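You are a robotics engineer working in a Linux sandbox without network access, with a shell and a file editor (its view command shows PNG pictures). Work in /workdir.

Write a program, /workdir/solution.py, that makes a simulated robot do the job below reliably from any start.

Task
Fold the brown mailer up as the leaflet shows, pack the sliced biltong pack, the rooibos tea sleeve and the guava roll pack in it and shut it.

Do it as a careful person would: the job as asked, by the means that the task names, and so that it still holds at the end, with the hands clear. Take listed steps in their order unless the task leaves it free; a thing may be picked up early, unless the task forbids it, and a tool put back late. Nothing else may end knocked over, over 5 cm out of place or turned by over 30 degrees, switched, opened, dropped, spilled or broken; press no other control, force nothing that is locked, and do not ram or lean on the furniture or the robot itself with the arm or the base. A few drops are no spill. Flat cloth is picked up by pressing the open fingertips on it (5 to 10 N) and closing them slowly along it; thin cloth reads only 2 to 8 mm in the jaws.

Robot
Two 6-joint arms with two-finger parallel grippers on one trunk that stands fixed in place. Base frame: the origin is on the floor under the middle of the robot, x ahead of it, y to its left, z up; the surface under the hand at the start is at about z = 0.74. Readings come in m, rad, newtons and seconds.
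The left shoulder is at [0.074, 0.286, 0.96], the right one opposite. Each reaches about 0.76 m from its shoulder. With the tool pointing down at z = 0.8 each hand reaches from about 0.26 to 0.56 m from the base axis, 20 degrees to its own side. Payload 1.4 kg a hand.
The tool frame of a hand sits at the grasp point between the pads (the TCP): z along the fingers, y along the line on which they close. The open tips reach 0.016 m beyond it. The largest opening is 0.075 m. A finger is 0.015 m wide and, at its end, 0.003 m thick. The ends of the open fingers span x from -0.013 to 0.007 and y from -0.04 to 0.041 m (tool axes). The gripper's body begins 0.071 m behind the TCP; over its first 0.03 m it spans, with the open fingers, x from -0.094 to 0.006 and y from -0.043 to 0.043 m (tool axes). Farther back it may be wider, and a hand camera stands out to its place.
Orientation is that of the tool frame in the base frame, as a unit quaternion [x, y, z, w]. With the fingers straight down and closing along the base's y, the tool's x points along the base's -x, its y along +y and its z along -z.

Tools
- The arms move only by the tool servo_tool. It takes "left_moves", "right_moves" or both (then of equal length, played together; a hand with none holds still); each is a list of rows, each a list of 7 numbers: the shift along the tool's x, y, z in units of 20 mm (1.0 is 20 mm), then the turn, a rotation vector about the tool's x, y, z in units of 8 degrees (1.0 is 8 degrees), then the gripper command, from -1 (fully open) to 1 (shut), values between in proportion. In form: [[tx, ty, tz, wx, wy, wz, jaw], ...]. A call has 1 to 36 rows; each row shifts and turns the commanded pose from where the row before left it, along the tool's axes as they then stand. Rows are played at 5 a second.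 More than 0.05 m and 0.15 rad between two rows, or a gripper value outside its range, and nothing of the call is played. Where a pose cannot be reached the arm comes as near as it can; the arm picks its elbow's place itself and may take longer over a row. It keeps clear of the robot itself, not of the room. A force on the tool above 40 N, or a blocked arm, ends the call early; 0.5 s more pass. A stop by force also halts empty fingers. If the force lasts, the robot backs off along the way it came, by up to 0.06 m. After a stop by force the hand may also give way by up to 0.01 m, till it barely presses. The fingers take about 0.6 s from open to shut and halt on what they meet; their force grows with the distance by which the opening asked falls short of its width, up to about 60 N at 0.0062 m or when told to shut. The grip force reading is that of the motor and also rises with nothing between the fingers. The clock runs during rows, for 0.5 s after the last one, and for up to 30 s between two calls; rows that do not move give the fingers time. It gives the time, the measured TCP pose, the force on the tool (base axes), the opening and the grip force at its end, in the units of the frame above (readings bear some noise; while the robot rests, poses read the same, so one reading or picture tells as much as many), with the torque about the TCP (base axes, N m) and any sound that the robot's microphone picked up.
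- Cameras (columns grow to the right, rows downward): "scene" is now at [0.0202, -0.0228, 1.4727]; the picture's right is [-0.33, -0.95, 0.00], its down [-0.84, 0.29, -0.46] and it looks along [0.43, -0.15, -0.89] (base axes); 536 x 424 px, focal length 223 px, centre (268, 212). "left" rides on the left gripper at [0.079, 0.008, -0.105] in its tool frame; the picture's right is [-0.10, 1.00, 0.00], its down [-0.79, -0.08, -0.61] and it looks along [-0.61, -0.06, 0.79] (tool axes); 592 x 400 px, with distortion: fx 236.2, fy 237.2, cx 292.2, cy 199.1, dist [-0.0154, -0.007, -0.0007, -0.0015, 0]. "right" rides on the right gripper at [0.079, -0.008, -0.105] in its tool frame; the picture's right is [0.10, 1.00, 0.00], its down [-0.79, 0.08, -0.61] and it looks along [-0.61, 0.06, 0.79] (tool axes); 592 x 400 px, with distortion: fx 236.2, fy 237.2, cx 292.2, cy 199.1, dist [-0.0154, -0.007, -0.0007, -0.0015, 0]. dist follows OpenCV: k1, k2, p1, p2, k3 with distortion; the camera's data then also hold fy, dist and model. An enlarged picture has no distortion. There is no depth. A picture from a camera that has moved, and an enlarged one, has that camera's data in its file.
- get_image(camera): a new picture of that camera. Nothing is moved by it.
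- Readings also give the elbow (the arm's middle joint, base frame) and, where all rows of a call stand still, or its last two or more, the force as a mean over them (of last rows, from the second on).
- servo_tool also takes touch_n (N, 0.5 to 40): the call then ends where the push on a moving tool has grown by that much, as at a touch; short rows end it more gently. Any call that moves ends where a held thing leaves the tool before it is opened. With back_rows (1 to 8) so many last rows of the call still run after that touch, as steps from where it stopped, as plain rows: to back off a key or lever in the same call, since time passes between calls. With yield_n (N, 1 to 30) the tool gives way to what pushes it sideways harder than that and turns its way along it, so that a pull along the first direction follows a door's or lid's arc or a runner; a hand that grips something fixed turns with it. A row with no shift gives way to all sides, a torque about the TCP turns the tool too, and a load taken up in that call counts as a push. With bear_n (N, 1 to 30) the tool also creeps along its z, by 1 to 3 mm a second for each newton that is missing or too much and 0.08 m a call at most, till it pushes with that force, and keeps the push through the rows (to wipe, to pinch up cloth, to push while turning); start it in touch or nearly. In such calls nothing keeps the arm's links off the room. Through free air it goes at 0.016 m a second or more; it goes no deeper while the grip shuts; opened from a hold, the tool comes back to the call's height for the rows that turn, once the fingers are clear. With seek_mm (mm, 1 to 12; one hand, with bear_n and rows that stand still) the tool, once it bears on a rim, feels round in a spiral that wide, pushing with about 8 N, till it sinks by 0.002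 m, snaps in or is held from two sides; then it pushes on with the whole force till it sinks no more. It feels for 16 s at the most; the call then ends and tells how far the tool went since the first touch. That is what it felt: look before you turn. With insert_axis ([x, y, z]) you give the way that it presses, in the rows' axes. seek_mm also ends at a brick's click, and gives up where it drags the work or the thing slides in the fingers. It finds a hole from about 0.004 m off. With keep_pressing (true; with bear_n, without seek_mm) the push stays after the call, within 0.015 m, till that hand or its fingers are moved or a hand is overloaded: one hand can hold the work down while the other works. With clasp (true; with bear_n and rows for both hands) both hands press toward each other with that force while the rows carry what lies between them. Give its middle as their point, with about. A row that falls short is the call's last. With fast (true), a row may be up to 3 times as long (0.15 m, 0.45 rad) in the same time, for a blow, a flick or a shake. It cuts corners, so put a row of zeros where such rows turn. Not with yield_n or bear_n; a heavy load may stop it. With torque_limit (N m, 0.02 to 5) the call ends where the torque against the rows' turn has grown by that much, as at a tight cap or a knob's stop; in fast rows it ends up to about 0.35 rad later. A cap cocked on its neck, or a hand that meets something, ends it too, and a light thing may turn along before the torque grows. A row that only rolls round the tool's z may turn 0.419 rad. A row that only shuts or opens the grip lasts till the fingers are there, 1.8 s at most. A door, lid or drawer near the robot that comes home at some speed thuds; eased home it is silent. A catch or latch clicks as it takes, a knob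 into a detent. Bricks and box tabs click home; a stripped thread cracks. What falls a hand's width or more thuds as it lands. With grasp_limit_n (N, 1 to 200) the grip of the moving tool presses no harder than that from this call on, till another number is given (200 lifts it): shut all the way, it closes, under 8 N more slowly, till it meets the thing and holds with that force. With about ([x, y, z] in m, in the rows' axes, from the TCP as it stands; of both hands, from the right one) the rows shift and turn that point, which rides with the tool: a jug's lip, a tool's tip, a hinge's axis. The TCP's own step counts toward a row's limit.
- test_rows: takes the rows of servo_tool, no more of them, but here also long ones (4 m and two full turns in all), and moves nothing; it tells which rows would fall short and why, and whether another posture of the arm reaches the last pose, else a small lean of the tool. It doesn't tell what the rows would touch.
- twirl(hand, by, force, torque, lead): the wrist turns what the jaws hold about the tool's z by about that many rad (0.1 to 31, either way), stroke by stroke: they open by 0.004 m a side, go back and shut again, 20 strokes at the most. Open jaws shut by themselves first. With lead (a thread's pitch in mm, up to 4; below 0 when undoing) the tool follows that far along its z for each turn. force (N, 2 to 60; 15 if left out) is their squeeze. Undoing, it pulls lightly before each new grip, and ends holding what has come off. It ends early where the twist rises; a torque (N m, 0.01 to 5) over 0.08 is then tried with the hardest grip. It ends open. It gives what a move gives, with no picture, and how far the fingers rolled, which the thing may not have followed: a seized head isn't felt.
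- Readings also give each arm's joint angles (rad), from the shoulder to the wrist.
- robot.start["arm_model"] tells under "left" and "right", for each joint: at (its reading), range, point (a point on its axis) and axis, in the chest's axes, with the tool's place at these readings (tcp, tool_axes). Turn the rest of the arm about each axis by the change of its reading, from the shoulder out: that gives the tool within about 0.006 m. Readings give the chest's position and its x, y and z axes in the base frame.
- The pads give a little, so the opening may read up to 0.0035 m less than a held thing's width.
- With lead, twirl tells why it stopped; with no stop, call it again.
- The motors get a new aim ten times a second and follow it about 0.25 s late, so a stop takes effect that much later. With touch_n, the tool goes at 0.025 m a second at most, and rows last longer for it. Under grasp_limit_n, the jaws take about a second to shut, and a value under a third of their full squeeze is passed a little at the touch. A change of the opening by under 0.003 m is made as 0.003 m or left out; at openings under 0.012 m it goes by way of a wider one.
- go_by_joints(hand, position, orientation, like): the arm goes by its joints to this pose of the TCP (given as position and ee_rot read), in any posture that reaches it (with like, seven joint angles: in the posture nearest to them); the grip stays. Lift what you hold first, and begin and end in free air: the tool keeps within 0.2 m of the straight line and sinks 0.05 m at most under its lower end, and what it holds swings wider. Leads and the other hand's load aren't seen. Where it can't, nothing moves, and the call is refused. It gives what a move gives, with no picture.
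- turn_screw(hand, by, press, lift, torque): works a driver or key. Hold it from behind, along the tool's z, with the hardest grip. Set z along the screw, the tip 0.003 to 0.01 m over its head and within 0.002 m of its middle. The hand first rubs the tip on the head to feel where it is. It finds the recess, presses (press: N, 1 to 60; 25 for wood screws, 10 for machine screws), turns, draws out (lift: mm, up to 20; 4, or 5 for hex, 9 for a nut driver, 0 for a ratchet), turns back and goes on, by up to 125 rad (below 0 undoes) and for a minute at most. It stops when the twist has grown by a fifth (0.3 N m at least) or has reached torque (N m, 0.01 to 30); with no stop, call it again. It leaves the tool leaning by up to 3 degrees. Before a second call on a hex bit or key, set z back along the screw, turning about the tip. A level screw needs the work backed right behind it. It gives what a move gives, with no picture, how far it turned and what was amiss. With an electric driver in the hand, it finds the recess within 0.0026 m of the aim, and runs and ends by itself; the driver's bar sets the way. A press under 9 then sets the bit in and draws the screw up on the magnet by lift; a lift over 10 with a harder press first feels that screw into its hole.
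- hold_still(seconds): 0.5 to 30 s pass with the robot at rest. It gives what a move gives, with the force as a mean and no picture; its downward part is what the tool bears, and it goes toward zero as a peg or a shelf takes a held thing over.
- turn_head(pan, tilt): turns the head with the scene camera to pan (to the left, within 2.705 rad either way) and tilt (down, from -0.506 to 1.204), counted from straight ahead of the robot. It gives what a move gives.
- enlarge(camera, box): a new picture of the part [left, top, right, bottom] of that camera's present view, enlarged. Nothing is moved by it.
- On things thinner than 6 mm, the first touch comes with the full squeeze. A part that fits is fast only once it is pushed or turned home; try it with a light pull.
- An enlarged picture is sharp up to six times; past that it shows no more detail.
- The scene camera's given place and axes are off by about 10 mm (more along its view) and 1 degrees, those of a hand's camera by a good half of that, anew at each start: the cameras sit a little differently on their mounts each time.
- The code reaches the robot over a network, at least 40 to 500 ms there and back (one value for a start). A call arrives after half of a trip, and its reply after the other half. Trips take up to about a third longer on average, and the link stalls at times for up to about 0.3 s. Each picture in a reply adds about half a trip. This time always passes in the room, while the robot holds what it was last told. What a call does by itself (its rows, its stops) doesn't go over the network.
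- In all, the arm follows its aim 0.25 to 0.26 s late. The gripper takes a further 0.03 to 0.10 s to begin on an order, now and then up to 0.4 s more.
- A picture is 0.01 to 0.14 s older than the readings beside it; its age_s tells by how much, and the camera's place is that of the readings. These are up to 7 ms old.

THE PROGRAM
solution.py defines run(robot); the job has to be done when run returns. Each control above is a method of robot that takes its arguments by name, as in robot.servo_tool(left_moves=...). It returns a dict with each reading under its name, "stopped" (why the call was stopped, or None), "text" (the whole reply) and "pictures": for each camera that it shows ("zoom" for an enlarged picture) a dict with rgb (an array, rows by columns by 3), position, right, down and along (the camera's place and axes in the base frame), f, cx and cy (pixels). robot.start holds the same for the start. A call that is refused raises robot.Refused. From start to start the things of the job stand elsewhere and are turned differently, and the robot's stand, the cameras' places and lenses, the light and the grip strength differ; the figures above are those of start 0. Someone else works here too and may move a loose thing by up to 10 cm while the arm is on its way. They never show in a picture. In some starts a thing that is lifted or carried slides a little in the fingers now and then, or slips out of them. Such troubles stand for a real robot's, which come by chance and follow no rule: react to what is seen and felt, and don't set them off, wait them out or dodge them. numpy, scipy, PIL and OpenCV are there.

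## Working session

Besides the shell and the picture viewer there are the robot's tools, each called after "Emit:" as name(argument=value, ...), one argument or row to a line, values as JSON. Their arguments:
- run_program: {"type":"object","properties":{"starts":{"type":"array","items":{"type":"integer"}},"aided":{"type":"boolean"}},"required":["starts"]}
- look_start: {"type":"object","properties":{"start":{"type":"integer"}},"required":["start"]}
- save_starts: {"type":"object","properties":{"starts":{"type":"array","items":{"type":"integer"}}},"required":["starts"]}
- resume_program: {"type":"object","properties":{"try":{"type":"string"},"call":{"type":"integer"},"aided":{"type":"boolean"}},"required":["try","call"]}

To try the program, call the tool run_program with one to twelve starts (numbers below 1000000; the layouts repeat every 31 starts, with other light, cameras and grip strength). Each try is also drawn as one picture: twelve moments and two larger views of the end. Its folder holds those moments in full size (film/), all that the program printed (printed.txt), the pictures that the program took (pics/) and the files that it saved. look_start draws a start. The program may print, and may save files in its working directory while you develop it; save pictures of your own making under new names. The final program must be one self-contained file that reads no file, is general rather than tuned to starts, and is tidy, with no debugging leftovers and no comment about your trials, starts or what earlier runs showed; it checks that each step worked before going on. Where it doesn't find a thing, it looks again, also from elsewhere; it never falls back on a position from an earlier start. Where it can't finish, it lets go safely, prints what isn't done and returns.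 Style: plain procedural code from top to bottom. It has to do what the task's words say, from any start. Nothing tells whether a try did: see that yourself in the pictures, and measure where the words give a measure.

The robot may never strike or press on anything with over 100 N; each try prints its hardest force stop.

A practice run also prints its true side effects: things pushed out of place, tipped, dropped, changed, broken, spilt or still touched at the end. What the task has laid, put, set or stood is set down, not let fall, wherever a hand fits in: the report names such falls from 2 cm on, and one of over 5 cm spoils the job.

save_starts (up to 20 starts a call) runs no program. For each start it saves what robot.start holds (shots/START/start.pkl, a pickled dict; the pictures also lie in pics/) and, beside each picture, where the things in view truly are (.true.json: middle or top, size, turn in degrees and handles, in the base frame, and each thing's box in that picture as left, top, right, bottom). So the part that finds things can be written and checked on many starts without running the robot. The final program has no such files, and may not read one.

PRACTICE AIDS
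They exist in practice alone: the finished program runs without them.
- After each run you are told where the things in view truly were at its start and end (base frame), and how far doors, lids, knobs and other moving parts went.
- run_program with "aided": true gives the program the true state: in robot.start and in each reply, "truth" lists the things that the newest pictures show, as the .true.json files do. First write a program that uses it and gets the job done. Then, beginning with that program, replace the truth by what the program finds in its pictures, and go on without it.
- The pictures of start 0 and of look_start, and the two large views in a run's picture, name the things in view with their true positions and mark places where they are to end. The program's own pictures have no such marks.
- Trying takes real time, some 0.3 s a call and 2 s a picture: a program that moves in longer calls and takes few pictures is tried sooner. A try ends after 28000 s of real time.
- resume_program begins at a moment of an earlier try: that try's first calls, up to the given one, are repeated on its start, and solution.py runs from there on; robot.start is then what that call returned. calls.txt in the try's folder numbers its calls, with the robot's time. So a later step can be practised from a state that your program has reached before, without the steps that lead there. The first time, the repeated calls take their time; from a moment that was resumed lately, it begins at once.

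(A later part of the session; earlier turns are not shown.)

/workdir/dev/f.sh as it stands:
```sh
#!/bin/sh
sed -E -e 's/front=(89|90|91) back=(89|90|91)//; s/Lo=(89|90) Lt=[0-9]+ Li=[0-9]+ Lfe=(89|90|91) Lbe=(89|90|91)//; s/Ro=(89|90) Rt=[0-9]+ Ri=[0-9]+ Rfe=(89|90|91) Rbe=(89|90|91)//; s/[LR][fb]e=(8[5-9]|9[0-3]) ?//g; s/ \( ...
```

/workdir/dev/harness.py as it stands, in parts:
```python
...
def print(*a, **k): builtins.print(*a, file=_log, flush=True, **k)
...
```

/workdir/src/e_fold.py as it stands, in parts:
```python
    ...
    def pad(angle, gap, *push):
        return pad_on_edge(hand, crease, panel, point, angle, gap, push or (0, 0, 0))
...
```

View /workdir/runs/080_start1/film.png

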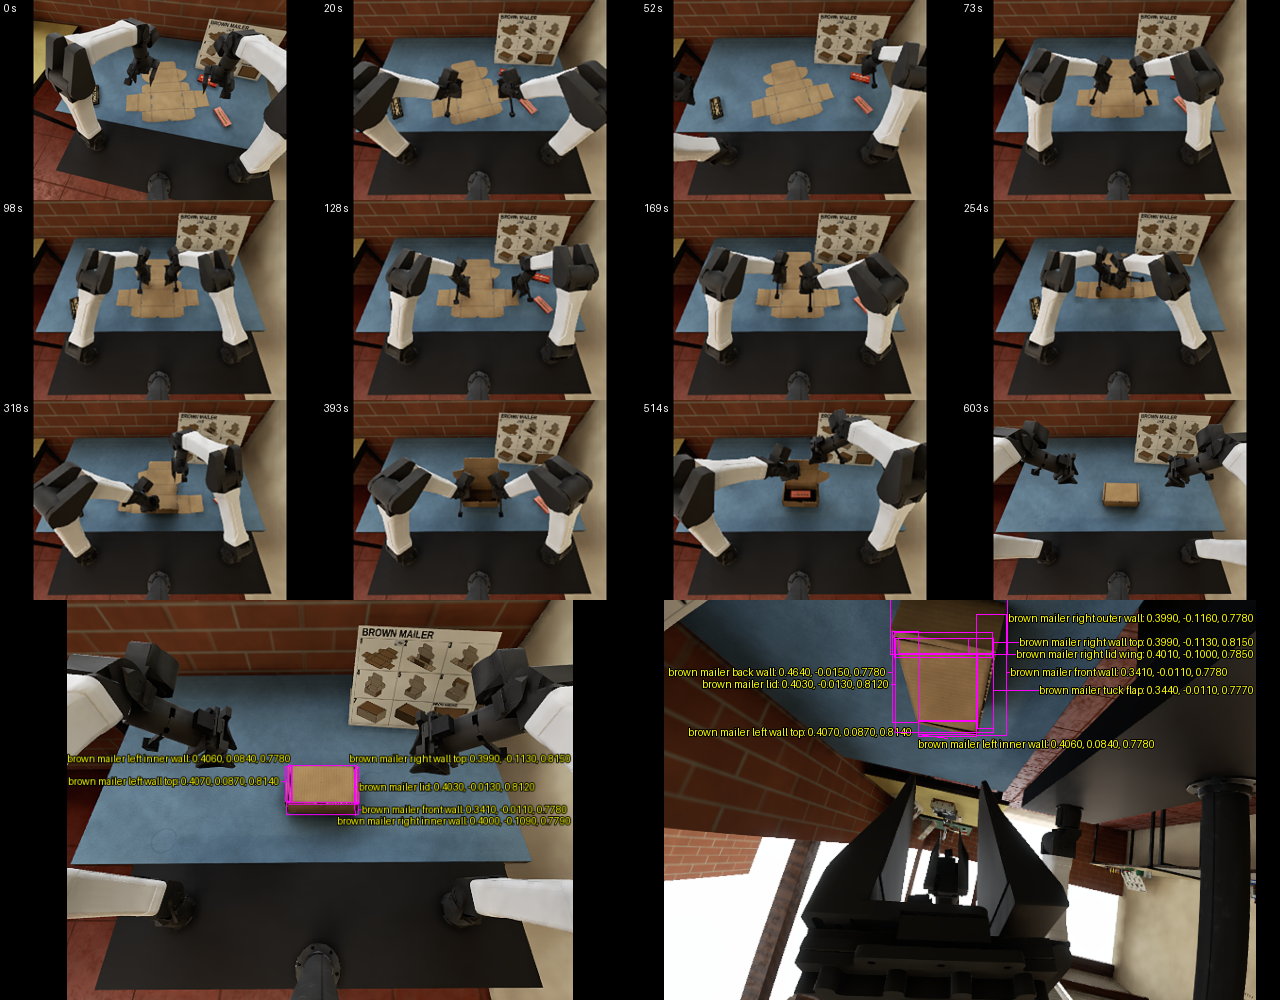

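```bash
cd /workdir; cat dev/lg.sh; W=220 dev/lg.sh 080_start2 "checkpoint.*raise_back" 50; echo; W=220 dev/lg.sh 080_start1 "checkpoint.*raise_back" 120
```

```text
#!/bin/bash
# lg.sh RUN [from-regex] [lines]: compact log
cat /workdir/runs/$1/log.txt | /workdir/dev/f.sh | { if [ -n "$2" ]; then sed -n "/$2/,\$p"; else cat; fi; } | sed -E 's/cam\[[^]]*\] //; s/np.float64//g; s/np\.(float32|int64)//g' | cut -c1-${W:-190} | head -${3:-70}
== checkpoint 181 raise_back_wall t=370
[184] raised (400,-8,-90.0) lid=-13 Lt=6 Li=10 Lfe=101 Ro=76 Rt=49 Ri=12 Rfe=102 | r tip[94.6 -8.5 92.4] e[-0.1 1.2 -0.3] F[ 1.2 -0.9 2.7] w74.2
 ![185] stopped in row 13 (right hand): the held thing left the tool
[185] rolled (401,-9,-90.3) lid=-13 Lt=6 Li=10 Lfe=101 | l tip[-108.6 33.3 29.9] e[ 1.1 -0.6 0. ] F[0.8 0.3 0.8] w2.0 | r tip[89.4 -7.6 23.5] e[0. 0. 0.] F[ 0.2 -0.4 -0.6] w39.3
[188] backed off (401,-9,-89.9) lid=-12 Lt=6 Li=10 Lfe=101 
 look [-407, -324, -138, -36, -78, -91] card 279 bare 0.007
 obs[190] s ok 742/1047 box[ 0.5 0.1 -0.4] Lt=12 Li=4 Ro=49 Rt=44 Ri=46 
 obs[190] r BAD 165/418 box[-0.1 -0. 0. ] Lt=12 Li=4 Rt=48 Ri=43 
 ERR [-6.9 7.5 -0. ] Lt:12/6 Li:4/10 Lfe:92/101 Ro:49/89
GIVE UP dev: belief is off
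[190] end (401,-9,-89.9) lid=-12 Lt=6 Li=10 Lfe=101 
 sli[-444.8 114.7 8. ] -0/0 roo[398.2 134.3 9. ] -12/0 gua[379. 10.4 8. ] 64/0

== checkpoint 166 raise_back_wall t=343
[169] raised (399,-11,-91.0) front=90 back=92 lid=-15 Lt=11 Li=3 Lfe=101 Ro=73 Rt=54 Ri=13 Rfe=94 | r tip[91.3 -5.8 93.2] e[-0.2 2.2 0.4] F[ 0.8 -1.1 1.7] w74.5
[170] rolled (399,-11,-91.1) lid=-15 Lt=11 Li=3 Lfe=101 | l tip[-110.7 33.2 29.6] e[ 1.4 -0.7 -0.2] F[-1. -1.6 15.1] w2.1 | r tip[78.5 -0.8 16. ] e[-4.6 1.2 3. ] F[ 0. -0.1 1.3] w37.6
[171] squeezed (399,-10,-91.2) lid=-15 Lt=11 Li=3 Lfe=101 | r tip[90.3 0.9 16.5] e[-0.5 -6.7 -0.1] F[-2. 4. 4.7] w8.5
[174] slid (399,-11,-90.9) lid=-15 Lt=11 Li=3 Lfe=101 | r tip[90.4 -0.8 7.3] e[ 0.5 -8.1 -0.4] F[-0.4 -2.2 27.8] w9.1
 ![175] None ['heard: click, click']
[175] loose (399,-11,-90.9) lid=-15 Lt=11 Li=3 Lfe=101 | r tip[89. -0.5 6.3] e[-0.9 -7.8 -1.3] F[-1.4 -1. 25.8] w13.0
[177] left off (399,-10,-90.6) front=90 back=88 lid=-15 Lt=11 Li=3 Lfe=102 | l tip[-110.9 2.9 72.2] e[-0.3 1. -1.5] F[ 0.5 1.5 -0.4] w36.1 | r tip[89.2 5.7 14.7] e[-1.7 -1.4 4.8] F[ 3.2 -1.9 11.6] w9.0
 look [] card 427 bare 0.007
 obs[179] s ok 673/958 box[ 1.2 -0.1 0.6] lid=-6 Lt=12 Li=3 Lfe=94 Rfe=94
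 obs[179] l ok 389/569 box[ 0.1 -0. -0. ] Lt=12 Li=3 Lfe=94 Rfe=94
 ERR [-3.7 8.5 0.7] lid:-6/-15 Lfe:94/102 Rt:85/90 Ri:95/90 Rfe:94/90
[182] raised (399,-10,-91.0) front=91 back=88 lid=-5 Lo=83 Lt=41 Li=14 Lfe=102 | l tip[-108.6 -8.7 92.7] e[ 0.8 1.2 -0.1] F[-1.3 -1.9 0.4] w73.8
[183] rolled (399,-10,-90.6) front=91 back=88 lid=-5 | l tip[-95.6 -0.7 16.1] e[5.5 2.3 3. ] F[-1.5 -0.9 1.7] w38.1 | r tip[89.4 6.2 14.7] e[-1.6 -1.1 4.8] F[ 2.4 -2.1 10.3] w9.0
[184] squeezed (400,-11,-91.1) front=91 back=88 lid=-5 | l tip[-108.1 -0.1 17.1] e[ 1. -4.7 0.3] F[1.1 1.7 1.9] w8.5
 ![187] None ['heard: click, click']
[187] slid (400,-11,-91.1) front=91 back=88 lid=-5 | l tip[-112. 1.2 10.2] e[-2.6 -3.5 2.3] F[-2.2 -5. 26.9] w9.0
[190] tops (400,-10,-91.0) lid=-5 | l tip[-105.6 -21. 74.7] e[-0. -2. -1.3] F[-0.5 -1.5 18.3] w0.0 | r tip[ 89.3 -19.4 74.2] e[ 0. -4.2 -1.7] F[-1. -0. 19.4] w0.0
[191] free (401,-10,-91.0) lid=-5 | l tip[-278.5 -51.9 128.3] e[-0.9 -0.5 -1.7] F[ 0.4 -3.3 -1. ] w0.0 | r tip[261.4 -40.9 129.2] e[-1.2 -0.5 -0.8] F[-0.9 -1.7 -1.3] w0.0
 look [-89, -26, -115, -36] card 525 bare 0.013
 obs[194] s ok 1102/1439 box[ 1.9 0.6 -0.9] 
 obs[194] l ok 460/674 box[-0.3 0.2 -0. ] 
 obs[194] r ok 402/848 box[-0.2 0. -0. ] 
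 ERR [-4.2 9.3 0.2] 
== checkpoint 194 fold_sides t=403
 look_down sliced 0.97 [327. 508. 24.3] [-0.9 -2.8 -0.4]
[199] gripped (401,-10,-91.4) lid=-4 | l tip[-511.5 -95.5 0.9] e[ 0.1 0.6 -1.1] F[ 0.6 -1.2 1.8] w55.9
 sli[-512.2 -78.9 9. ] -64/0 roo[399.2 155.1 9. ] -18/0 gua[379.2 -44.5 8. ] -56/0
 look [] card 531 bare 0.001
 obs[202] s ok 1110/1444 box[ 0.3 -0.2 0. ] 
 ERR [-4. 9.1 0.2] 
[203] over (400,-10,-91.4) lid=-4 | l tip[-20. 0.1 18.4] e[-0.9 -1.8 -2.1] F[-0.1 -0.7 0.9] w55.9
 sli[ 0.9 3. 23. ] 0/10 roo[399.3 155.7 9. ] -18/0 gua[379.2 -43.8 8. ] -56/0
[204] down (399,-10,-91.1) lid=-4 | l tip[-20.5 1.9 11.8] e[-1.3 -3.2 3.2] F[-0.8 -1.6 1.6] w55.9
 sli[-0.1 4. 16. ] -1/9 roo[400.2 154.5 9. ] -18/0 gua[378.9 -45. 8. ] -56/0
[205] out (398,-10,-91.2) lid=-4 | l tip[-19.9 -11. 99.5] e[-0.8 -0.5 -3.8] F[-1.7 -0.4 -0.5] w64.0
 sli[ 1.8 8. 11. ] -1/0 roo[399.9 156.1 9. ] -18/0 gua[379. -43.4 8. ] -56/0
 in box sliced 0.81
 look_down rooibos 1.0 [ 544.2 -398.8 71.3] [-6.6 1.5 -0.4]
[213] gripped (398,-10,-91.2) lid=-4 | r tip[397. 152.7 2.6] e[1.7 1.7 0.6] F[1.2 1.9 3. ] w53.3
 sli[ 1.8 8. 11. ] -1/0 roo[399.9 158.1 9. ] -18/0 gua[379. -43.4 8. ] -56/0
 look [] card 529 bare 0.021
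 obs[216] s ok 1109/1468 box[-2.9 -0.3 0. ] 
 ERR [-3.9 8.8 0.3] 
[217] over (398,-10,-91.2) lid=-4 | r tip[ 1. -3.5 35. ] e[-0.4 -1.9 -2.1] F[ 0. -0.4 1.2] w53.2
 sli[ 1.8 8. 11. ] -1/0 roo[-5. -1.1 40. ] 1/10 gua[379. -43.2 8. ] -56/0
[218] down (398,-10,-91.2) lid=-4 | r tip[ 0.9 -1.7 29.5] e[-0.3 -2.1 4.1] F[ 0.7 -1.7 0.3] w53.2
 sli[ 1.8 8. 11. ] -1/0 roo[-4. 0.9 34. ] 1/10 gua[379. -43.2 8. ] -56/0
[219] out (398,-10,-91.3) lid=-4 | r tip[ 3.5 -12.3 101.4] e[ 2.1 1. -2. ] F[ 1.1 -0.3 -2.7] w62.1
 sli[ 1.8 8. 11. ] -1/0 roo[-5.1 2.9 29. ] 1/0 gua[379.1 -42.1 8. ] -56/0
 in box rooibos 0.95
 look_down guava r 0.93 [ 345.2 -376.8 34.1] [-0.4 0.6 0.3]
[227] gripped (398,-10,-91.0) lid=-4 | r tip[375.6 -53.5 2.4] e[2. 1. 0.4] F[-0.1 -0.4 3.2] w43.9
 sli[ 1.9 8. 11. ] -1/0 roo[-5.1 2.9 29. ] 1/0 gua[381.8 -42.3 8. ] -56/0
 look [] card 514 bare 0.004
 obs[230] s ok 1094/1454 box[ 0.1 -0. 0. ] 
 ERR [-3.8 8.8 0.3] 
[231] over (398,-10,-91.3) lid=-4 | r tip[ 2.7 -7.5 51.8] e[ 1.3 -2.7 -3.2] F[ 0.2 -1.2 0.1] w43.9
 sli[ 1.8 8. 11. ] -1/0 roo[-5.1 2.9 29. ] 1/0 gua[ 0.1 -5. 57. ] 1/10
[232] down (398,-10,-91.3) lid=-4 | r tip[ 4.1 -6.3 45.2] e[ 2.7 -3.6 2.1] F[ 0.9 -0.5 0.4] w43.9
 sli[ 1.8 8. 11. ] -1/0 roo[-6.1 3.9 29. ] 1/0 gua[ 1.1 -5. 50. ] 1/9
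[233] out (398,-10,-91.3) lid=-4 | r tip[ 3.6 -12.4 99.8] e[ 2.1 0.9 -3.6] F[ 0.7 -0.2 -1.4] w51.9
 sli[ 1.8 8. 11. ] -1/0 roo[-5.1 3.9 29. ] 1/0 gua[ 0. -2. 46.] 1/0
 in box guava r 0.99
== checkpoint 236 pack t=493
 look [] card 503 bare 0.004
 obs[237] s ok 1108/1469 box[ 0.1 -0. 0. ] 
 ERR [-3.7 8.7 0.3] 
 settle [-2. 1. 5.4 0.1 -0.5 -0.2]
[241] pinched (398,-10,-91.2) lid=-5 | r tip[ 27.6 73. 233. ] e[ 1.6 1.7 -6. ] F[ 0.1 2.5 -0.5] w2.1
[242] flap held (398,-10,-91.4) lid=-2 | l tip[-308.9 -17.1 119. ] e[-0.1 -0.8 0.8] F[-0.5 1. -0.7] w74.9 | r tip[ 28.8 61.4 231.3] e[ 2.1 1.7 -4.5] F[-0.8 3.3 8.6] w2.1
[245] swept (401,-11,-92.1) lid=-2 flap=4 Lw=172 | l tip[-63.7 54.6 147.2] e[-8.3 4.1 0.4] F[-3.3 -7.9 -0.2] w0.0 | r tip[ 27.8 64.6 230.9] e[ 2.7 7.2 -4.9] F[0.4 2.7 5.7] w2.1
[248] square (401,-11,-92.0) lid=-2 Lw=100 | r tip[ 28. 58.8 231.3] e[ 3. 1.8 -4.6] F[ 0.5 -3.3 3.5] w2.1
[248] left wing (401,-11,-92.0) lid=-2 Lw=100 
 look [-96, -32] card 378 bare 0.005
 obs[250] s ok 956/1218 box[ 3.1 -0.2 -1. ] lid=-1 flap=0 Lw=96
 obs[250] l BAD 420/1080 box[0. 0. 0.] 
 ERR [-3.6 9.5 0.3] 
[253] pinched (401,-11,-92.0) lid=-2 Lw=100 | l tip[-45.7 59.1 231.1] e[-0. -1.5 -4.7] F[-1.9 -3.3 -0.5] w2.2
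[254] flap held (401,-11,-92.0) lid=-2 Lw=100 | l tip[-46.7 59. 228.9] e[-0.9 0.2 -6.9] F[-0.8 2.3 11. ] w2.1 | r tip[ 27.9 60.3 231.2] e[ 2.8 3.2 -4.6] F[ 1. -2.3 4.2] w2.1
[258] swept (402,-11,-92.0) tilt(1, 1) lid=-2 flap=5 Lw=100 Rw=172 | l tip[-46.7 65.9 228.6] e[-1. 7.6 -7.2] F[-0.6 2.9 8.6] w2.1 | r tip[ 41.3 57.7 147.4] e[6.5 4.2 0.5] F[ 1.7 -5.6 -1.3] w0.0
[261] square (402,-11,-92.0) lid=-2 Lw=100 Rw=99 | l tip[-46.7 59.4 229.8] e[-1. 1.4 -6.1] F[-0.3 -4.5 3.2] w2.1
[261] right wing (402,-11,-92.0) lid=-2 Lw=100 Rw=99
 look [-102, -32] card 316 bare 0.007
 obs[263] s ok 751/1011 box[ 1.2 -0.6 0.2] lid=-1 flap=-1 Rw=97
 obs[263] r ok 227/382 box[-0. -0. -0.] 
 ERR [-3.5 8.9 0.4] 
[265] weight (402,-11,-92.1) lid=-2 Lw=100 Rw=99 | l tip[-46.8 59.6 229.7] e[-1. 1.7 -6.1] F[ 0.7 -3. 4.1] w2.1 | r tip[ 98.2 -52.6 70. ] e[ 6.2 -7.1 -5.8] F[ 1.5 0.8 13.2] w0.0
[266] bent (406,-12,-94.0) lid=-13 flap=99 Lw=100 Rw=99 | l tip[-47.6 61.6 190.1] e[ 0.7 -3.9 1.3] F[-3.8 -5.7 10. ] w2.1
[269] forward (403,-12,-92.0) lid=42 flap=30 Lw=100 Rw=99 | l tip[-47.4 -62.9 170.8] e[-2.1 -0.4 -5.9] F[-2.8 -1.5 5.9] w2.1
[271] off (403,-13,-92.0) lid=19 flap=48 Lw=100 Rw=99 | l tip[-108.7 -68.1 217.3] e[1.5 1.3 1.9] F[ 1.7 1.9 -1.2] w40.0
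 look [-197] card 183 bare 0.140
 find_box ((0.60228384), (384), (0), (-91.57857399943461))
 obs[273] s ok 216/454 box[13. -3. -0.2] lid=19 flap=53
 look [-222] card 185 bare 0.020
 obs[274] s ok 750/1044 box[ 1.6 -0.3 0. ] flap=49
 ERR [-4.4 9.7 0.2] 
== checkpoint 274 s_lid t=564
[275] over (403,-13,-92.2) lid=19 flap=48 Lw=100 Rw=99 | l tip[-180.3 78.5 78.2] e[-0.1 -0.4 -1.7] F[ 1.6 -5.2 -0.3] w0.0 | r tip[-42.5 9.6 261.7] e[ 2.1 1.3 -1.4] F[ 3. -3.2 -2.4] w73.1
[276] half (403,-13,-92.2) lid=34 flap=80 Lw=100 Rw=99 | l tip[-180.4 78.8 78.3] e[-0.2 -0.2 -1.6] F[ 0.5 -3.3 0.1] w0.0 | r tip[-41.6 -18.3 154.2] e[2.8 0.6 0.1] F[ 0.3 -1.3 2.7] w73.1
[277] stop (403,-13,-92.2) lid=34 flap=80 Lw=100 Rw=99 | l tip[-49.7 62. 40.3] e[-1.6 0.2 -4.7] F[ 0.3 5.6 -1.1] w0.0 | r tip[-41.6 -18.4 154.1] e[ 2.8 0.6 -0. ] F[ 0. -0.5 2.6] w73.1
[278] pushed (403,-13,-92.3) lid=44 flap=114 Lw=100 Rw=99 | l tip[-49. 58.5 40.6] e[-0.8 -3. -4.4] F[-0.4 4.1 -0.3] w0.0 | r tip[-40.8 -12.5 119.4] e[3.7 1.7 3.7] F[-1.3 -1.4 5.5] w62.3
[279] edge (403,-13,-92.3) lid=54 flap=114 Lw=100 Rw=99 | l tip[-49.1 58.3 40.4] e[-0.9 -3.2 -4.6] F[-0.4 1.4 1.3] w0.0 | r tip[-40.6 -19.9 106.2] e[3.7 0.5 3.5] F[-1.1 -1.3 6.9] w62.3
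[280] in (403,-13,-92.2) lid=74 flap=108 Lw=100 Rw=99 | l tip[-49. 58.5 40.4] e[-1. -3.1 -4.6] F[-0.8 1.2 0. ] w0.0 | r tip[-40.7 -29.4 86.7] e[ 3.4 -2.9 -2.4] F[ 2. -4.8 7.2] w62.4
[281] opened (403,-13,-92.1) front=88 back=91 lid=74 flap=101 Lw=100 Rw=99 | l tip[-47.9 65.1 44.8] e[ 0.1 3.1 -0.2] F[ 0.4 4.5 -0.8] w0.0 | r tip[-43.1 -34.4 86.4] e[ 1.3 -1.3 -1.4] F[-1.2 2.4 5.1] w74.7
 IK [282] left -3.4 [-13.5 74.6 28.6 86. -53.4 -80.1]
[282] off (403,-13,-92.1) front=88 back=91 lid=74 flap=102 Lw=100 Rw=99 | l tip[-95.9 80.5 66.3] e[1.9 1. 2.2] F[-0.2 0.1 -0.4] w0.0 | r tip[-42.9 -41.9 155.1] e[ 1.4 1. -2.7] F[-0.2 0.4 -1.5] w75.0
 look [-259, -147, -148] card 294 bare 0.006
 obs[286] s ok 719/844 box[-2.6 -0.2 0.1] lid=72 flap=102
 obs[286] l BAD 239/1004 box[ 0.2 0. -0. ] lid=76 flap=103
 obs[286] r ok 258/311 box[ 0.2 -0.1 0. ] lid=75 flap=102
 ERR [-6.8 9.5 0.3] 
[286] looked (403,-13,-92.0) front=88 back=91 lid=74 flap=102 Lw=100 Rw=99
[288] shut (403,-13,-92.1) lid=91 flap=88 Lw=100 Rw=99 | l tip[-198.2 -55.4 259.9] e[ 1.2 0.4 -0.1] F[0.2 2. 1.4] w40.0 | r tip[-10. -41.3 73.2] e[-0.9 -3.9 -3. ] F[ 0.4 0.6 11.9] w0.0
[289] free (403,-13,-92.1) lid=91 flap=88 Lw=100 Rw=99 | l tip[-198.2 -55.5 259.8] e[ 1.1 0.3 -0.2] F[-0.2 3. 1.1] w40.0 | r tip[ -8.8 -36.4 133.5] e[ 0.2 0.9 -2.8] F[-0.3 1.5 -1.8] w0.0
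 look [-25] card 307 bare 0.001
 obs[294] s ok 726/873 box[ 0.2 0.1 -0. ] lid=90 flap=90
 obs[294] l BAD 310/1075 box[ 0. 0. -0.] lid=88 flap=88
 obs[294] r ok 316/382 box[ 0.1 -0.1 0. ] lid=89 flap=88
 ERR [-6.5 9.5 0.5] 
```

```bash
cd /workdir; cat src/c_vision.py; ls runs/080_start2 | tail -30; ls runs/080_start2/pics | tail -5
```

```text
# ---------------------------------------------------------------- seeing

def camera_axes(picture):
    u, _, v = np.linalg.svd(np.c_[picture['right'], picture['down'], picture['along']])
    return u @ v


def mount(hand):
    """The pose that a hand's camera is said to have in the tool's frame."""
    s = -SIDE[hand]
    axes = camera_axes({'right': (-0.099 * s, 0.995, 0.0), 'down': (-0.785, -0.078 * s, -0.614),
                        'along': (-0.611, -0.061 * s, 0.789)})
    return pose((79, 8 * s, -105), axes)


def camera_pose(view, mean):
    if view['source'] == 'scene':
        return nudged(view['given'], mean[PART['scene']])
    hand = view['source']
    return true_pose(hand, view['q'], mean) @ nudged(mount(hand), mean[PART[hand]][9:15])


def make_view(source, picture):
    """A picture without distortion, with its colour maps and what is needed to place its camera."""
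    rgb = np.ascontiguousarray(picture['rgb'])
    lens = np.array([[picture['f'], 0, picture['cx'] - 0.5],
                     [0, picture.get('fy', picture['f']), picture['cy'] - 0.5], [0, 0, 1]])
    if 'dist' in picture:
        rgb = cv2.undistort(rgb, lens, np.array(picture['dist'], float))
    smooth = cv2.GaussianBlur(rgb.astype(np.float32), (0, 0), 0.8)
    log = np.log(smooth + 6)
    view = {'source': source, 'rgb': rgb, 'lens': lens, 'light': smooth.mean(2),
            'warm': log[..., 0] - log[..., 2], 'green': 2 * log[..., 1] - log[..., 0] - log[..., 2],
            'red over blue': smooth[..., 0] - smooth[..., 2],
            'given': pose(room_point(picture['position']), camera_axes(picture))}
    if source != 'scene':
        view['q'] = read_joints(source)
    add_colours(view)
    view['edges'] = card_edges(view)
    return view


def photo(source):
    return make_view(source, call('get_image', camera=source)['pictures'][source])


def close_up(points):
    """An enlarged picture of the part of the scene that holds these points."""
    scene = job['scene']
    size = vec(*scene['light'].shape[::-1])
    pixels = project(scene, scene['given'], np.array(points, float))[0]
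    half = size / 2 * np.clip((np.ptp(pixels, axis=0) / size).max(), 0.2, 0.99)
    middle = np.clip((pixels.min(0) + pixels.max(0)) / 2, half, size - half)
    box = np.r_[middle - half, middle + half].round().astype(int).tolist()
    return make_view('scene', call('enlarge', camera='scene', box=box)['pictures']['zoom'])


def project(view, camera, points):
    local = (points - camera[:3, 3]) @ camera[:3, :3] @ view['lens'].T
    return local[..., :2] / np.maximum(local[..., 2:], 1), local[..., 2]


def sample(image, pixels):
    values = map_coordinates(image, pixels.reshape(-1, 2).T[::-1], order=1, mode='nearest')
    return values.reshape(pixels.shape[:-1])


def seen(view, colour, points):
    """How much the view shows of a colour at points of the room; not a number where it doesn't look."""
    pixels, depths = project(view, camera_pose(view, job['mean']), points)
    inside = (depths > 20) & (pixels > 4).all(-1) & (pixels < vec(*view['light'].shape[::-1]) - 5).all(-1)
    return np.where(inside, sample(view[colour], pixels), np.nan)


def ramp(values, zero, one):
    return np.clip((values - zero) / (one - zero), 0, 1)


def add_colours(view):
    """Maps from 0 to 1 of the colours that tell the things apart, judged against the blue table."""
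    maps = np.array([view['warm'], view['green'], view['light'], view['red over blue']])
    table = (view['warm'] < -0.15) & (view['light'] > 35)
    usual = np.median(maps[:, table], axis=1) if table.sum() > 500 else (-0.42, 0.09, 110, -45)
    warm, green, light = maps[0] - usual[0], maps[1] - usual[1], maps[2] / usual[2]
    view['blue'] = ramp(maps[0] / usual[0], 0.3, 0.6) * ramp(maps[3] / usual[3], 0.22, 0.42)
    view['card'] = ramp(warm, 0.45, 0.55) * ramp(green, -0.13, -0.05) * ramp(light, 0.4, 0.6)
    view['redness'] = warm - green
    view['red'] = np.maximum(ramp(view['redness'], 1.5, 1.8), ramp(warm, 0.45, 0.6) * ramp(green, -0.07, -0.17))
    view['black'] = ramp(light, 0.75, 0.5) * (1 - view['blue']) * ramp(view['redness'], 1.8, 1.5)


def card_edges(view):
    """Pixels where brown card borders on the blue table, and the outward normal at each."""
    warm, green, light = view['warm'], view['green'], view['light']
    du, dv = (cv2.Sobel(view['red over blue'], cv2.CV_32F, *order) / 8 for order in ((1, 0), (0, 1)))
    slope = np.hypot(du, dv)
    v, u = (index + 3 for index in np.nonzero(((slope > 3) & (warm > -0.25))[3:-3, 3:-3]))
    if not len(u):
        return np.zeros((0, 2)), np.zeros((0, 2))
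    pixels = np.c_[u, v].astype(float)
    normals = -np.c_[du[v, u], dv[v, u]] / slope[v, u][:, None]
    before, here, after = sample(slope, pixels - normals), slope[v, u], sample(slope, pixels + normals)
    keep = (here >= before) & (here > after)
    pixels += normals * np.clip((before - after) / (2 * np.minimum(before - 2 * here + after, -1e-3)),
                                -0.5, 0.5)[:, None]
    for distance in (2.5, 4.5):
        inside = pixels - distance * normals
        keep &= (sample(warm, inside) > 0.12) & (sample(green, inside) > -0.04) & (sample(light, inside) > 30)
    keep &= np.min([sample(warm, pixels + distance * normals) for distance in (2, 3.5, 5, 7)], 0) < -0.12
    return pixels[keep], normals[keep]


def rim_of(outlines, step=2.5):
    """Points along closed outlines, and the direction at each."""
    points, directions = [], []
    for outline in outlines:
        for a, b in zip(outline, outline[1:] + outline[:1]):
            a, b = vec(*a, 0), vec(*b, 0)
            n = int(round(np.linalg.norm(b - a) / step))
            points += [a + (b - a) * (k + 0.5) / n for k in range(n)]
            directions += [unit(b - a) for _ in range(n)]
    return np.array(points), np.array(directions)


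RIMS = {name: rim_of([panel[3]] + (SLOTS if name == 'floor' else [])) for name, panel in PANELS.items()}


def paint(mask, view, camera, corners, value):
    """Fill the picture of a flat shape, cut off where it passes behind the camera."""
    depths = (corners - camera[:3, 3]) @ camera[:3, 2] - 10
    kept = []
    for a, b, near, far in zip(corners, np.roll(corners, -1, 0), depths, np.roll(depths, -1)):
        if near > 0:
            kept.append(a)
        if near * far < 0:
            kept.append(a + (b - a) * near / (near - far))
    if len(kept) > 2:
        pixels = project(view, camera, np.array(kept))[0]
        cv2.fillPoly(mask, [np.round(pixels * 16).astype(np.int32)], value, shift=4)


def silhouette(view, camera, box):
    """Points of the box's outline in a view: their panels, places, pixels and outward normals."""
    mask = np.zeros(view['light'].shape, np.uint8)
    panels, points, ahead = [], [], []
    for index, (name, frame) in enumerate(panel_frames(box).items()):
        face = THICK / 2 * np.sign((camera[:3, 3] - frame[:3, 3]) @ frame[:3, 2])
        for outline, value in [(PANELS[name][3], 1)] + [(slot, 0) for slot in SLOTS if name == 'floor']:
            paint(mask, view, camera, apply(frame, [(x, y, face) for x, y in outline]), value)
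        rim, directions = RIMS[name]
        panels.append(np.full(len(rim), index))
        points.append(apply(frame, rim + (0, 0, face)))
        ahead.append(apply(frame, rim + directions + (0, 0, face)))
    panels, points = np.concatenate(panels), np.vstack(points)
    pixels, depths = project(view, camera, points)
    along = project(view, camera, np.vstack(ahead))[0] - pixels
    normals = np.c_[along[:, 1], -along[:, 0]] / (np.linalg.norm(along, axis=1)[:, None] + 1e-9)
    one, other = (sample(mask.astype(np.float32), pixels + s * 1.8 * normals) for s in (1, -1))
    normals[one > other] *= -1
    keep = (abs(one - other) > 0.5) & (depths > 20) & (pixels > -40).all(1) & (pixels < vec(*mask.shape[::-1]) + 40).all(1)
    return panels[keep], points[keep], pixels[keep], normals[keep]


def carried_by():
    """Which creases each panel turns with."""
    table = np.zeros((len(PANELS), len(CREASES)))
    for row, name in enumerate(PANELS):
        while name != 'floor':
            table[row, CREASES.index(name)] = 1
            name = PANELS[name][0]
    return table


CARRIED_BY = carried_by()


def pixel_slopes(view, camera, box, panels, points, normals):
    """How far outline points move along their normals for a unit change of the camera and of the box."""
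    here = project(view, camera, points)[0]
    pull = np.array([((project(view, camera, points + 0.01 * e)[0] - here) * normals).sum(1) * 100
                     for e in np.eye(3)]).T
    frames = panel_frames(box)
    columns = [-pull, -np.radians(np.cross(points - camera[:3, 3], pull)), pull[:, :2],
               np.radians(np.cross(points - frames['floor'][:3, 3], pull))[:, 2]]
    for index, name in enumerate(CREASES):
        _, point, axis, _ = PANELS[name]
        lever = np.cross(points - apply(frames[name], (*point, 0)), pull)
        columns.append(np.radians(lever @ frames[name][:3, :3] @ vec(*axis, 0)) * CARRIED_BY[panels, index])
    return np.column_stack(columns)


def changed(camera, box, change):
    return nudged(camera, change[:6]), {key: box[key] + value for key, value in zip(BOX_KEYS, change[6:])}


def match_outline(view, camera, box, spread, change, scale):
    """Refine a change of camera and box till the box's outline lies on the picture's edges."""
    edges, edge_normals = view['edges']
    prior = np.linalg.inv(spread)
    weight, hits = prior, 0
    for scale in np.maximum(scale * 0.72 ** np.arange(int(np.log(scale) / 0.33) + 4), 1):
        state = changed(camera, box, change)
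        panels, points, pixels, normals = silhouette(view, *state)
        if min(len(pixels), len(edges)) < 10:
            break
        distances, nearest = cKDTree(np.c_[pixels, normals * (2 * scale + 4)]).query(
            np.c_[edges, edge_normals * (2 * scale + 4)])
        close = distances < 3 * scale + 4
        nearest = nearest[close]
        misses = ((pixels[nearest] - edges[close]) * normals[nearest]).sum(1)
        slopes = pixel_slopes(view, *state, panels[nearest], points[nearest], normals[nearest])
        trust = 1 / (1 + (misses / scale) ** 2) ** 2 / (3 * scale) ** 2
        weight = slopes.T @ (slopes * trust[:, None]) + prior
        change = change - np.linalg.solve(weight, slopes.T @ (trust * misses) + prior @ change)
        hits = int((abs(misses) < 1.5).sum())
    return change, np.linalg.inv(weight), hits


def best_guess(view, camera, box, spread):
    """Of many likely changes of camera and box, the one whose outline lies nearest to the picture's edges."""
    edges, edge_normals = view['edges']
    panels, points, pixels, normals = (part[::2] for part in silhouette(view, camera, box))
    if min(len(pixels), len(edges)) < 10:
        return np.zeros(len(spread)), 1
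    height, width = view['light'].shape
    nearness = np.empty((8, height + 2, width + 2), np.float32)
    for k in range(8):
        free = np.ones((height, width), np.uint8)
        u, v = np.round(edges[edge_normals @ vec(cos(45 * k), sin(45 * k)) > 0.8]).astype(int).T
        free[v, u] = 0
        nearness[k] = np.pad(np.exp(-np.minimum(cv2.distanceTransform(free, cv2.DIST_L2, 3), 50) ** 2 / 72), 1)
    sectors = np.round(np.degrees(np.arctan2(normals[:, 1], normals[:, 0])) / 45).astype(int) % 8
    draws = np.random.default_rng(0).normal(size=(4000, len(spread))) * np.linspace(0, 1.5, 4000)[:, None] ** 0.3
    tries = draws @ np.linalg.cholesky(spread).T
    du, dv = (tries @ pixel_slopes(view, camera, box, panels, points, np.tile(e, (len(points), 1))).T
              for e in np.eye(2))
    u = np.clip(np.round(pixels[:, 0] + du), -1, width).astype(int) + 1
    v = np.clip(np.round(pixels[:, 1] + dv), -1, height).astype(int) + 1
    scores = nearness[sectors, v, u].sum(1)
    return tries[scores.argmax()], float(np.clip(np.median(np.hypot(du, dv)), 3, 12))


def observe(view, least=0.4):
    """Update the belief from a view of the box; tells whether the box's outline was found in it."""
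    mean, spread = job['mean'], job['spread']
    camera, box = camera_pose(view, mean), the_box()
    link = np.zeros((25, len(mean)))
    link[6:, PART['box']] = np.eye(19)
    for i in range(len(mean))[PART[view['source']]]:
        link[:6, i] = change_of(camera, camera_pose(view, mean + 0.01 * np.eye(len(mean))[i])) * 100
    jitter = 0.1 if view['source'] == 'scene' else 1.0
    doubt = link @ spread @ link.T + np.diag(np.r_[jitter * vec(0.8, 0.8, 0.8, 0.25, 0.25, 0.25), [0.01] * 19] ** 2)
    guess, scale = best_guess(view, camera, box, doubt)
    change, after, hits = max((match_outline(view, camera, box, doubt, start, scale) for start in (0 * guess, guess)),
                              key=lambda result: result[2] - result[0] @ np.linalg.solve(doubt, result[0]))
    view['fit'] = changed(camera, box, change) + (hits, change, np.sqrt(np.diag(doubt)))
    if hits < max(40, least * len(view['edges'][0])):
        return False
    gain = spread @ link.T @ np.linalg.inv(doubt)
    job['mean'] = mean + gain @ change
    job['spread'] = spread - gain @ (doubt - after) @ gain.T
    return True
obs148.jpg
obs148.pkl
obs155.jpg
obs155.pkl
obs159.jpg
obs159.pkl
obs169.jpg
obs169.pkl
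obs181.jpg
obs181.pkl
obs190.jpg
obs190.pkl
pics
pk031.pkl
pk036.pkl
pk038.pkl
pk043.pkl
pk045.pkl
pk050.pkl
pk052.pkl
pk057.pkl
printed.txt
solution.py
state024.pkl
state057.pkl
state068.pkl
state106.pkl
state128.pkl
state159.pkl
state181.pkl
213_right.png
222_zoom.json
222_zoom.png
223_right.json
223_right.png
```

```bash
cd /workdir; ls runs/080_start2/pics | tail -4; python - <<'E'
import cv2,numpy as np
a=cv2.imread('runs/080_start2/pics/222_zoom.png'); b=cv2.imread('runs/080_start2/pics/223_right.png')
print(a.shape,b.shape)
h=max(a.shape[0],b.shape[0]); f=lambda i: np.pad(i,((0,h-i.shape[0]),(0,0),(0,0)))
cv2.imwrite('pics/m.png',np.hstack([f(a),f(b)]))
E
cat src/cc_find.py
```

```text
222_zoom.json
222_zoom.png
223_right.json
223_right.png
(424, 536, 3) (400, 592, 3)


# ---------------------------------------------------------------- finding things

PACKS = {'sliced biltong pack': (140, 56, 17), 'rooibos tea sleeve': (125, 54, 18), 'guava roll pack': (115, 44, 17)}
OWN_COLOUR = dict(zip(PACKS, ('black', 'red', 'red')))
CELL = 6
GRID = np.stack(np.meshgrid(np.arange(60, 960, CELL), np.arange(-810, 810, CELL), [0], indexing='ij'), -1)[:, :, 0]


def from_above(view, colour, height=0):
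    return np.nan_to_num(seen(view, colour, GRID + vec(0, 0, height))).astype(np.float32)


def spot_frame(spot):
    return pose((spot[0], spot[1], 0), turn(0, 0, spot[2]))


def find_box(view, box, yaws):
    """Search a view for a box of this shape, turned in any of these ways; gives its place, or None."""
    fit = from_above(view, 'card') - from_above(view, 'blue')
    eye = camera_pose(view, job['mean'])[:3, 3]
    best = (0,)
    for yaw in yaws:
        shape = np.zeros((141, 141), np.uint8)
        for corners in outlines({**box, 'yaw': yaw}):
            shadow = eye + (corners - eye) * eye[2] / (eye[2] - corners[:, 2:]) - (box['x'], box['y'], 0)
            cv2.fillPoly(shape, [np.round((shadow[:, 1::-1] / CELL + 70) * 16).astype(np.int32)], 1, shift=4)
        ring = cv2.dilate(shape, np.ones((9, 9))) - shape
        scores = cv2.filter2D(fit, -1, (shape / shape.sum() - ring / ring.sum()) / 2, borderType=cv2.BORDER_CONSTANT)
        best = max(best, (scores.max(), *GRID.reshape(-1, 3)[scores.argmax(), :2], yaw))
    D('   find_box', best)
    return dict(zip(('x', 'y', 'yaw'), best[1:])) if best[0] > 0.3 else None


def coverage(view, box):
    """The areas of card and of bare table (mm2) that a view shows within a box's outline."""
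    camera = camera_pose(view, job['mean'])
    mask, table = np.zeros((2, *view['light'].shape), np.uint8)
    for corners in outlines(box):
        paint(mask, view, camera, corners, 1)
    paint(table, view, camera, np.array([vec(x, y, 0) for x, y in [(150, -650), (740, -650), (740, 650), (150, 650)]]), 1)
    pixel = (np.linalg.norm(camera[:3, 3] - box_frame(box)[:3, 3]) / view['lens'][0, 0]) ** 2
    return vec(*[(view[colour] * mask * table).sum() * pixel for colour in ('card', 'blue')])


def side_scores(view, name, spots, reach):
    """For each spot (x, y, yaw) and each side of a pack there, how well that side parts its colour from the ground."""
    length, width, height = PACKS[name]
    steps = np.linspace(-0.4, 0.4, 5)
    rim = np.r_[steps * length + 0.5j * width, steps * 1j * width + length / 2]
    normals = np.repeat([1j, 1, -1j, -1], 5)
    heading = np.exp(1j * np.radians(spots[:, 2:]))
    rim, normals = spots[:, :1] + 1j * spots[:, 1:2] + np.r_[rim, -rim] * heading, normals * heading
    eye = camera_pose(view, job['mean'])[:2, 3] @ (1, 1j)
    heights = height * (((eye - rim) / normals).real < 0)
    scores = 0
    for offset in (0.5 * reach, reach):
        inner, outer = (np.stack([p.real, p.imag, heights], -1) for p in (rim - offset * normals, rim + offset * normals))
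        on_table = (1 - seen(view, 'blue', inner)) * seen(view, 'blue', outer)
        ground = 0.65 * (1 - seen(view, 'red', outer)) if OWN_COLOUR[name] == 'red' else 0.4 * seen(view, 'card', outer)
        scores = scores + np.nan_to_num(np.maximum(on_table, seen(view, OWN_COLOUR[name], inner) * ground)) / 2
    return scores.reshape(-1, 4, 5).mean(2)


def has_colours(name, share):
    """Whether a patch may be the top of the named pack; share gives how much of a colour it has."""
    if OWN_COLOUR[name] == 'red':
        return (share('blue') < 0.2) & (share('red') > 0.55)
    return (share('blue') < 0.2) & (share('black') > 0.15) & (share('card') > 0.08) & (share('red') < 0.25)


def looks_like(view, name, spot):
    """Whether what lies at a spot is the named pack; of the red ones, only the rooibos has white print."""
    length, width, height = PACKS[name]
    top = apply(spot_frame(spot), [(x * length, y * width, height) for x in np.linspace(-0.4, 0.4, 33)
                                   for y in np.linspace(-0.33, 0.33, 11)])
    if not has_colours(name, lambda colour: np.nan_to_num(seen(view, colour, top)).mean()):
        return False
    if OWN_COLOUR[name] != 'red':
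        return True
    top = top[seen(view, 'red', top) > 0.5]
    redness = seen(view, 'redness', top)
    mottled = np.percentile(redness, 85) > 1.18 * np.percentile(redness, 45)
    white_print = -np.corrcoef(redness, seen(view, 'light', top))[0, 1] if mottled else 0
    return white_print > 0.75 if 'rooibos' in name else white_print < 0.6


def find_pack(view, name):
    """Search a view for a pack lying on the table; gives how well it fits and its spot (x, y, yaw)."""
    likely = has_colours(name, lambda colour: cv2.blur(from_above(view, colour, PACKS[name][2]), (7, 7)))
    likely &= (GRID[..., 0] < 730) & (abs(GRID[..., 1]) < 700)
    spots = np.array([(x, y, yaw) for x, y, _ in GRID[likely] for yaw in range(0, 180, 10)], float).reshape(-1, 3)
    fits = side_scores(view, name, spots, 9).sum(1)
    around = np.stack(np.meshgrid(*[np.arange(-3, 4)] * 3), -1).reshape(-1, 3)
    for _ in range(3):
        if not fits.any():
            break
        spot = spots[fits.argmax()]
        fits[np.linalg.norm((spots - spot)[:, :2], axis=1) < 45] = 0
        for step, reach in ((2, 6), (1, 4), (0.6, 3)):
            scores = side_scores(view, name, spot + step * around, reach).mean(1)
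            spot = spot + step * around[scores > scores.max() - 0.02].mean(0)
        if looks_like(view, name, spot):
            return np.sort(side_scores(view, name, spot[None], 9)[0]) @ (0.25, 0.5, 0.25, 0), spot
    return 0, None
```

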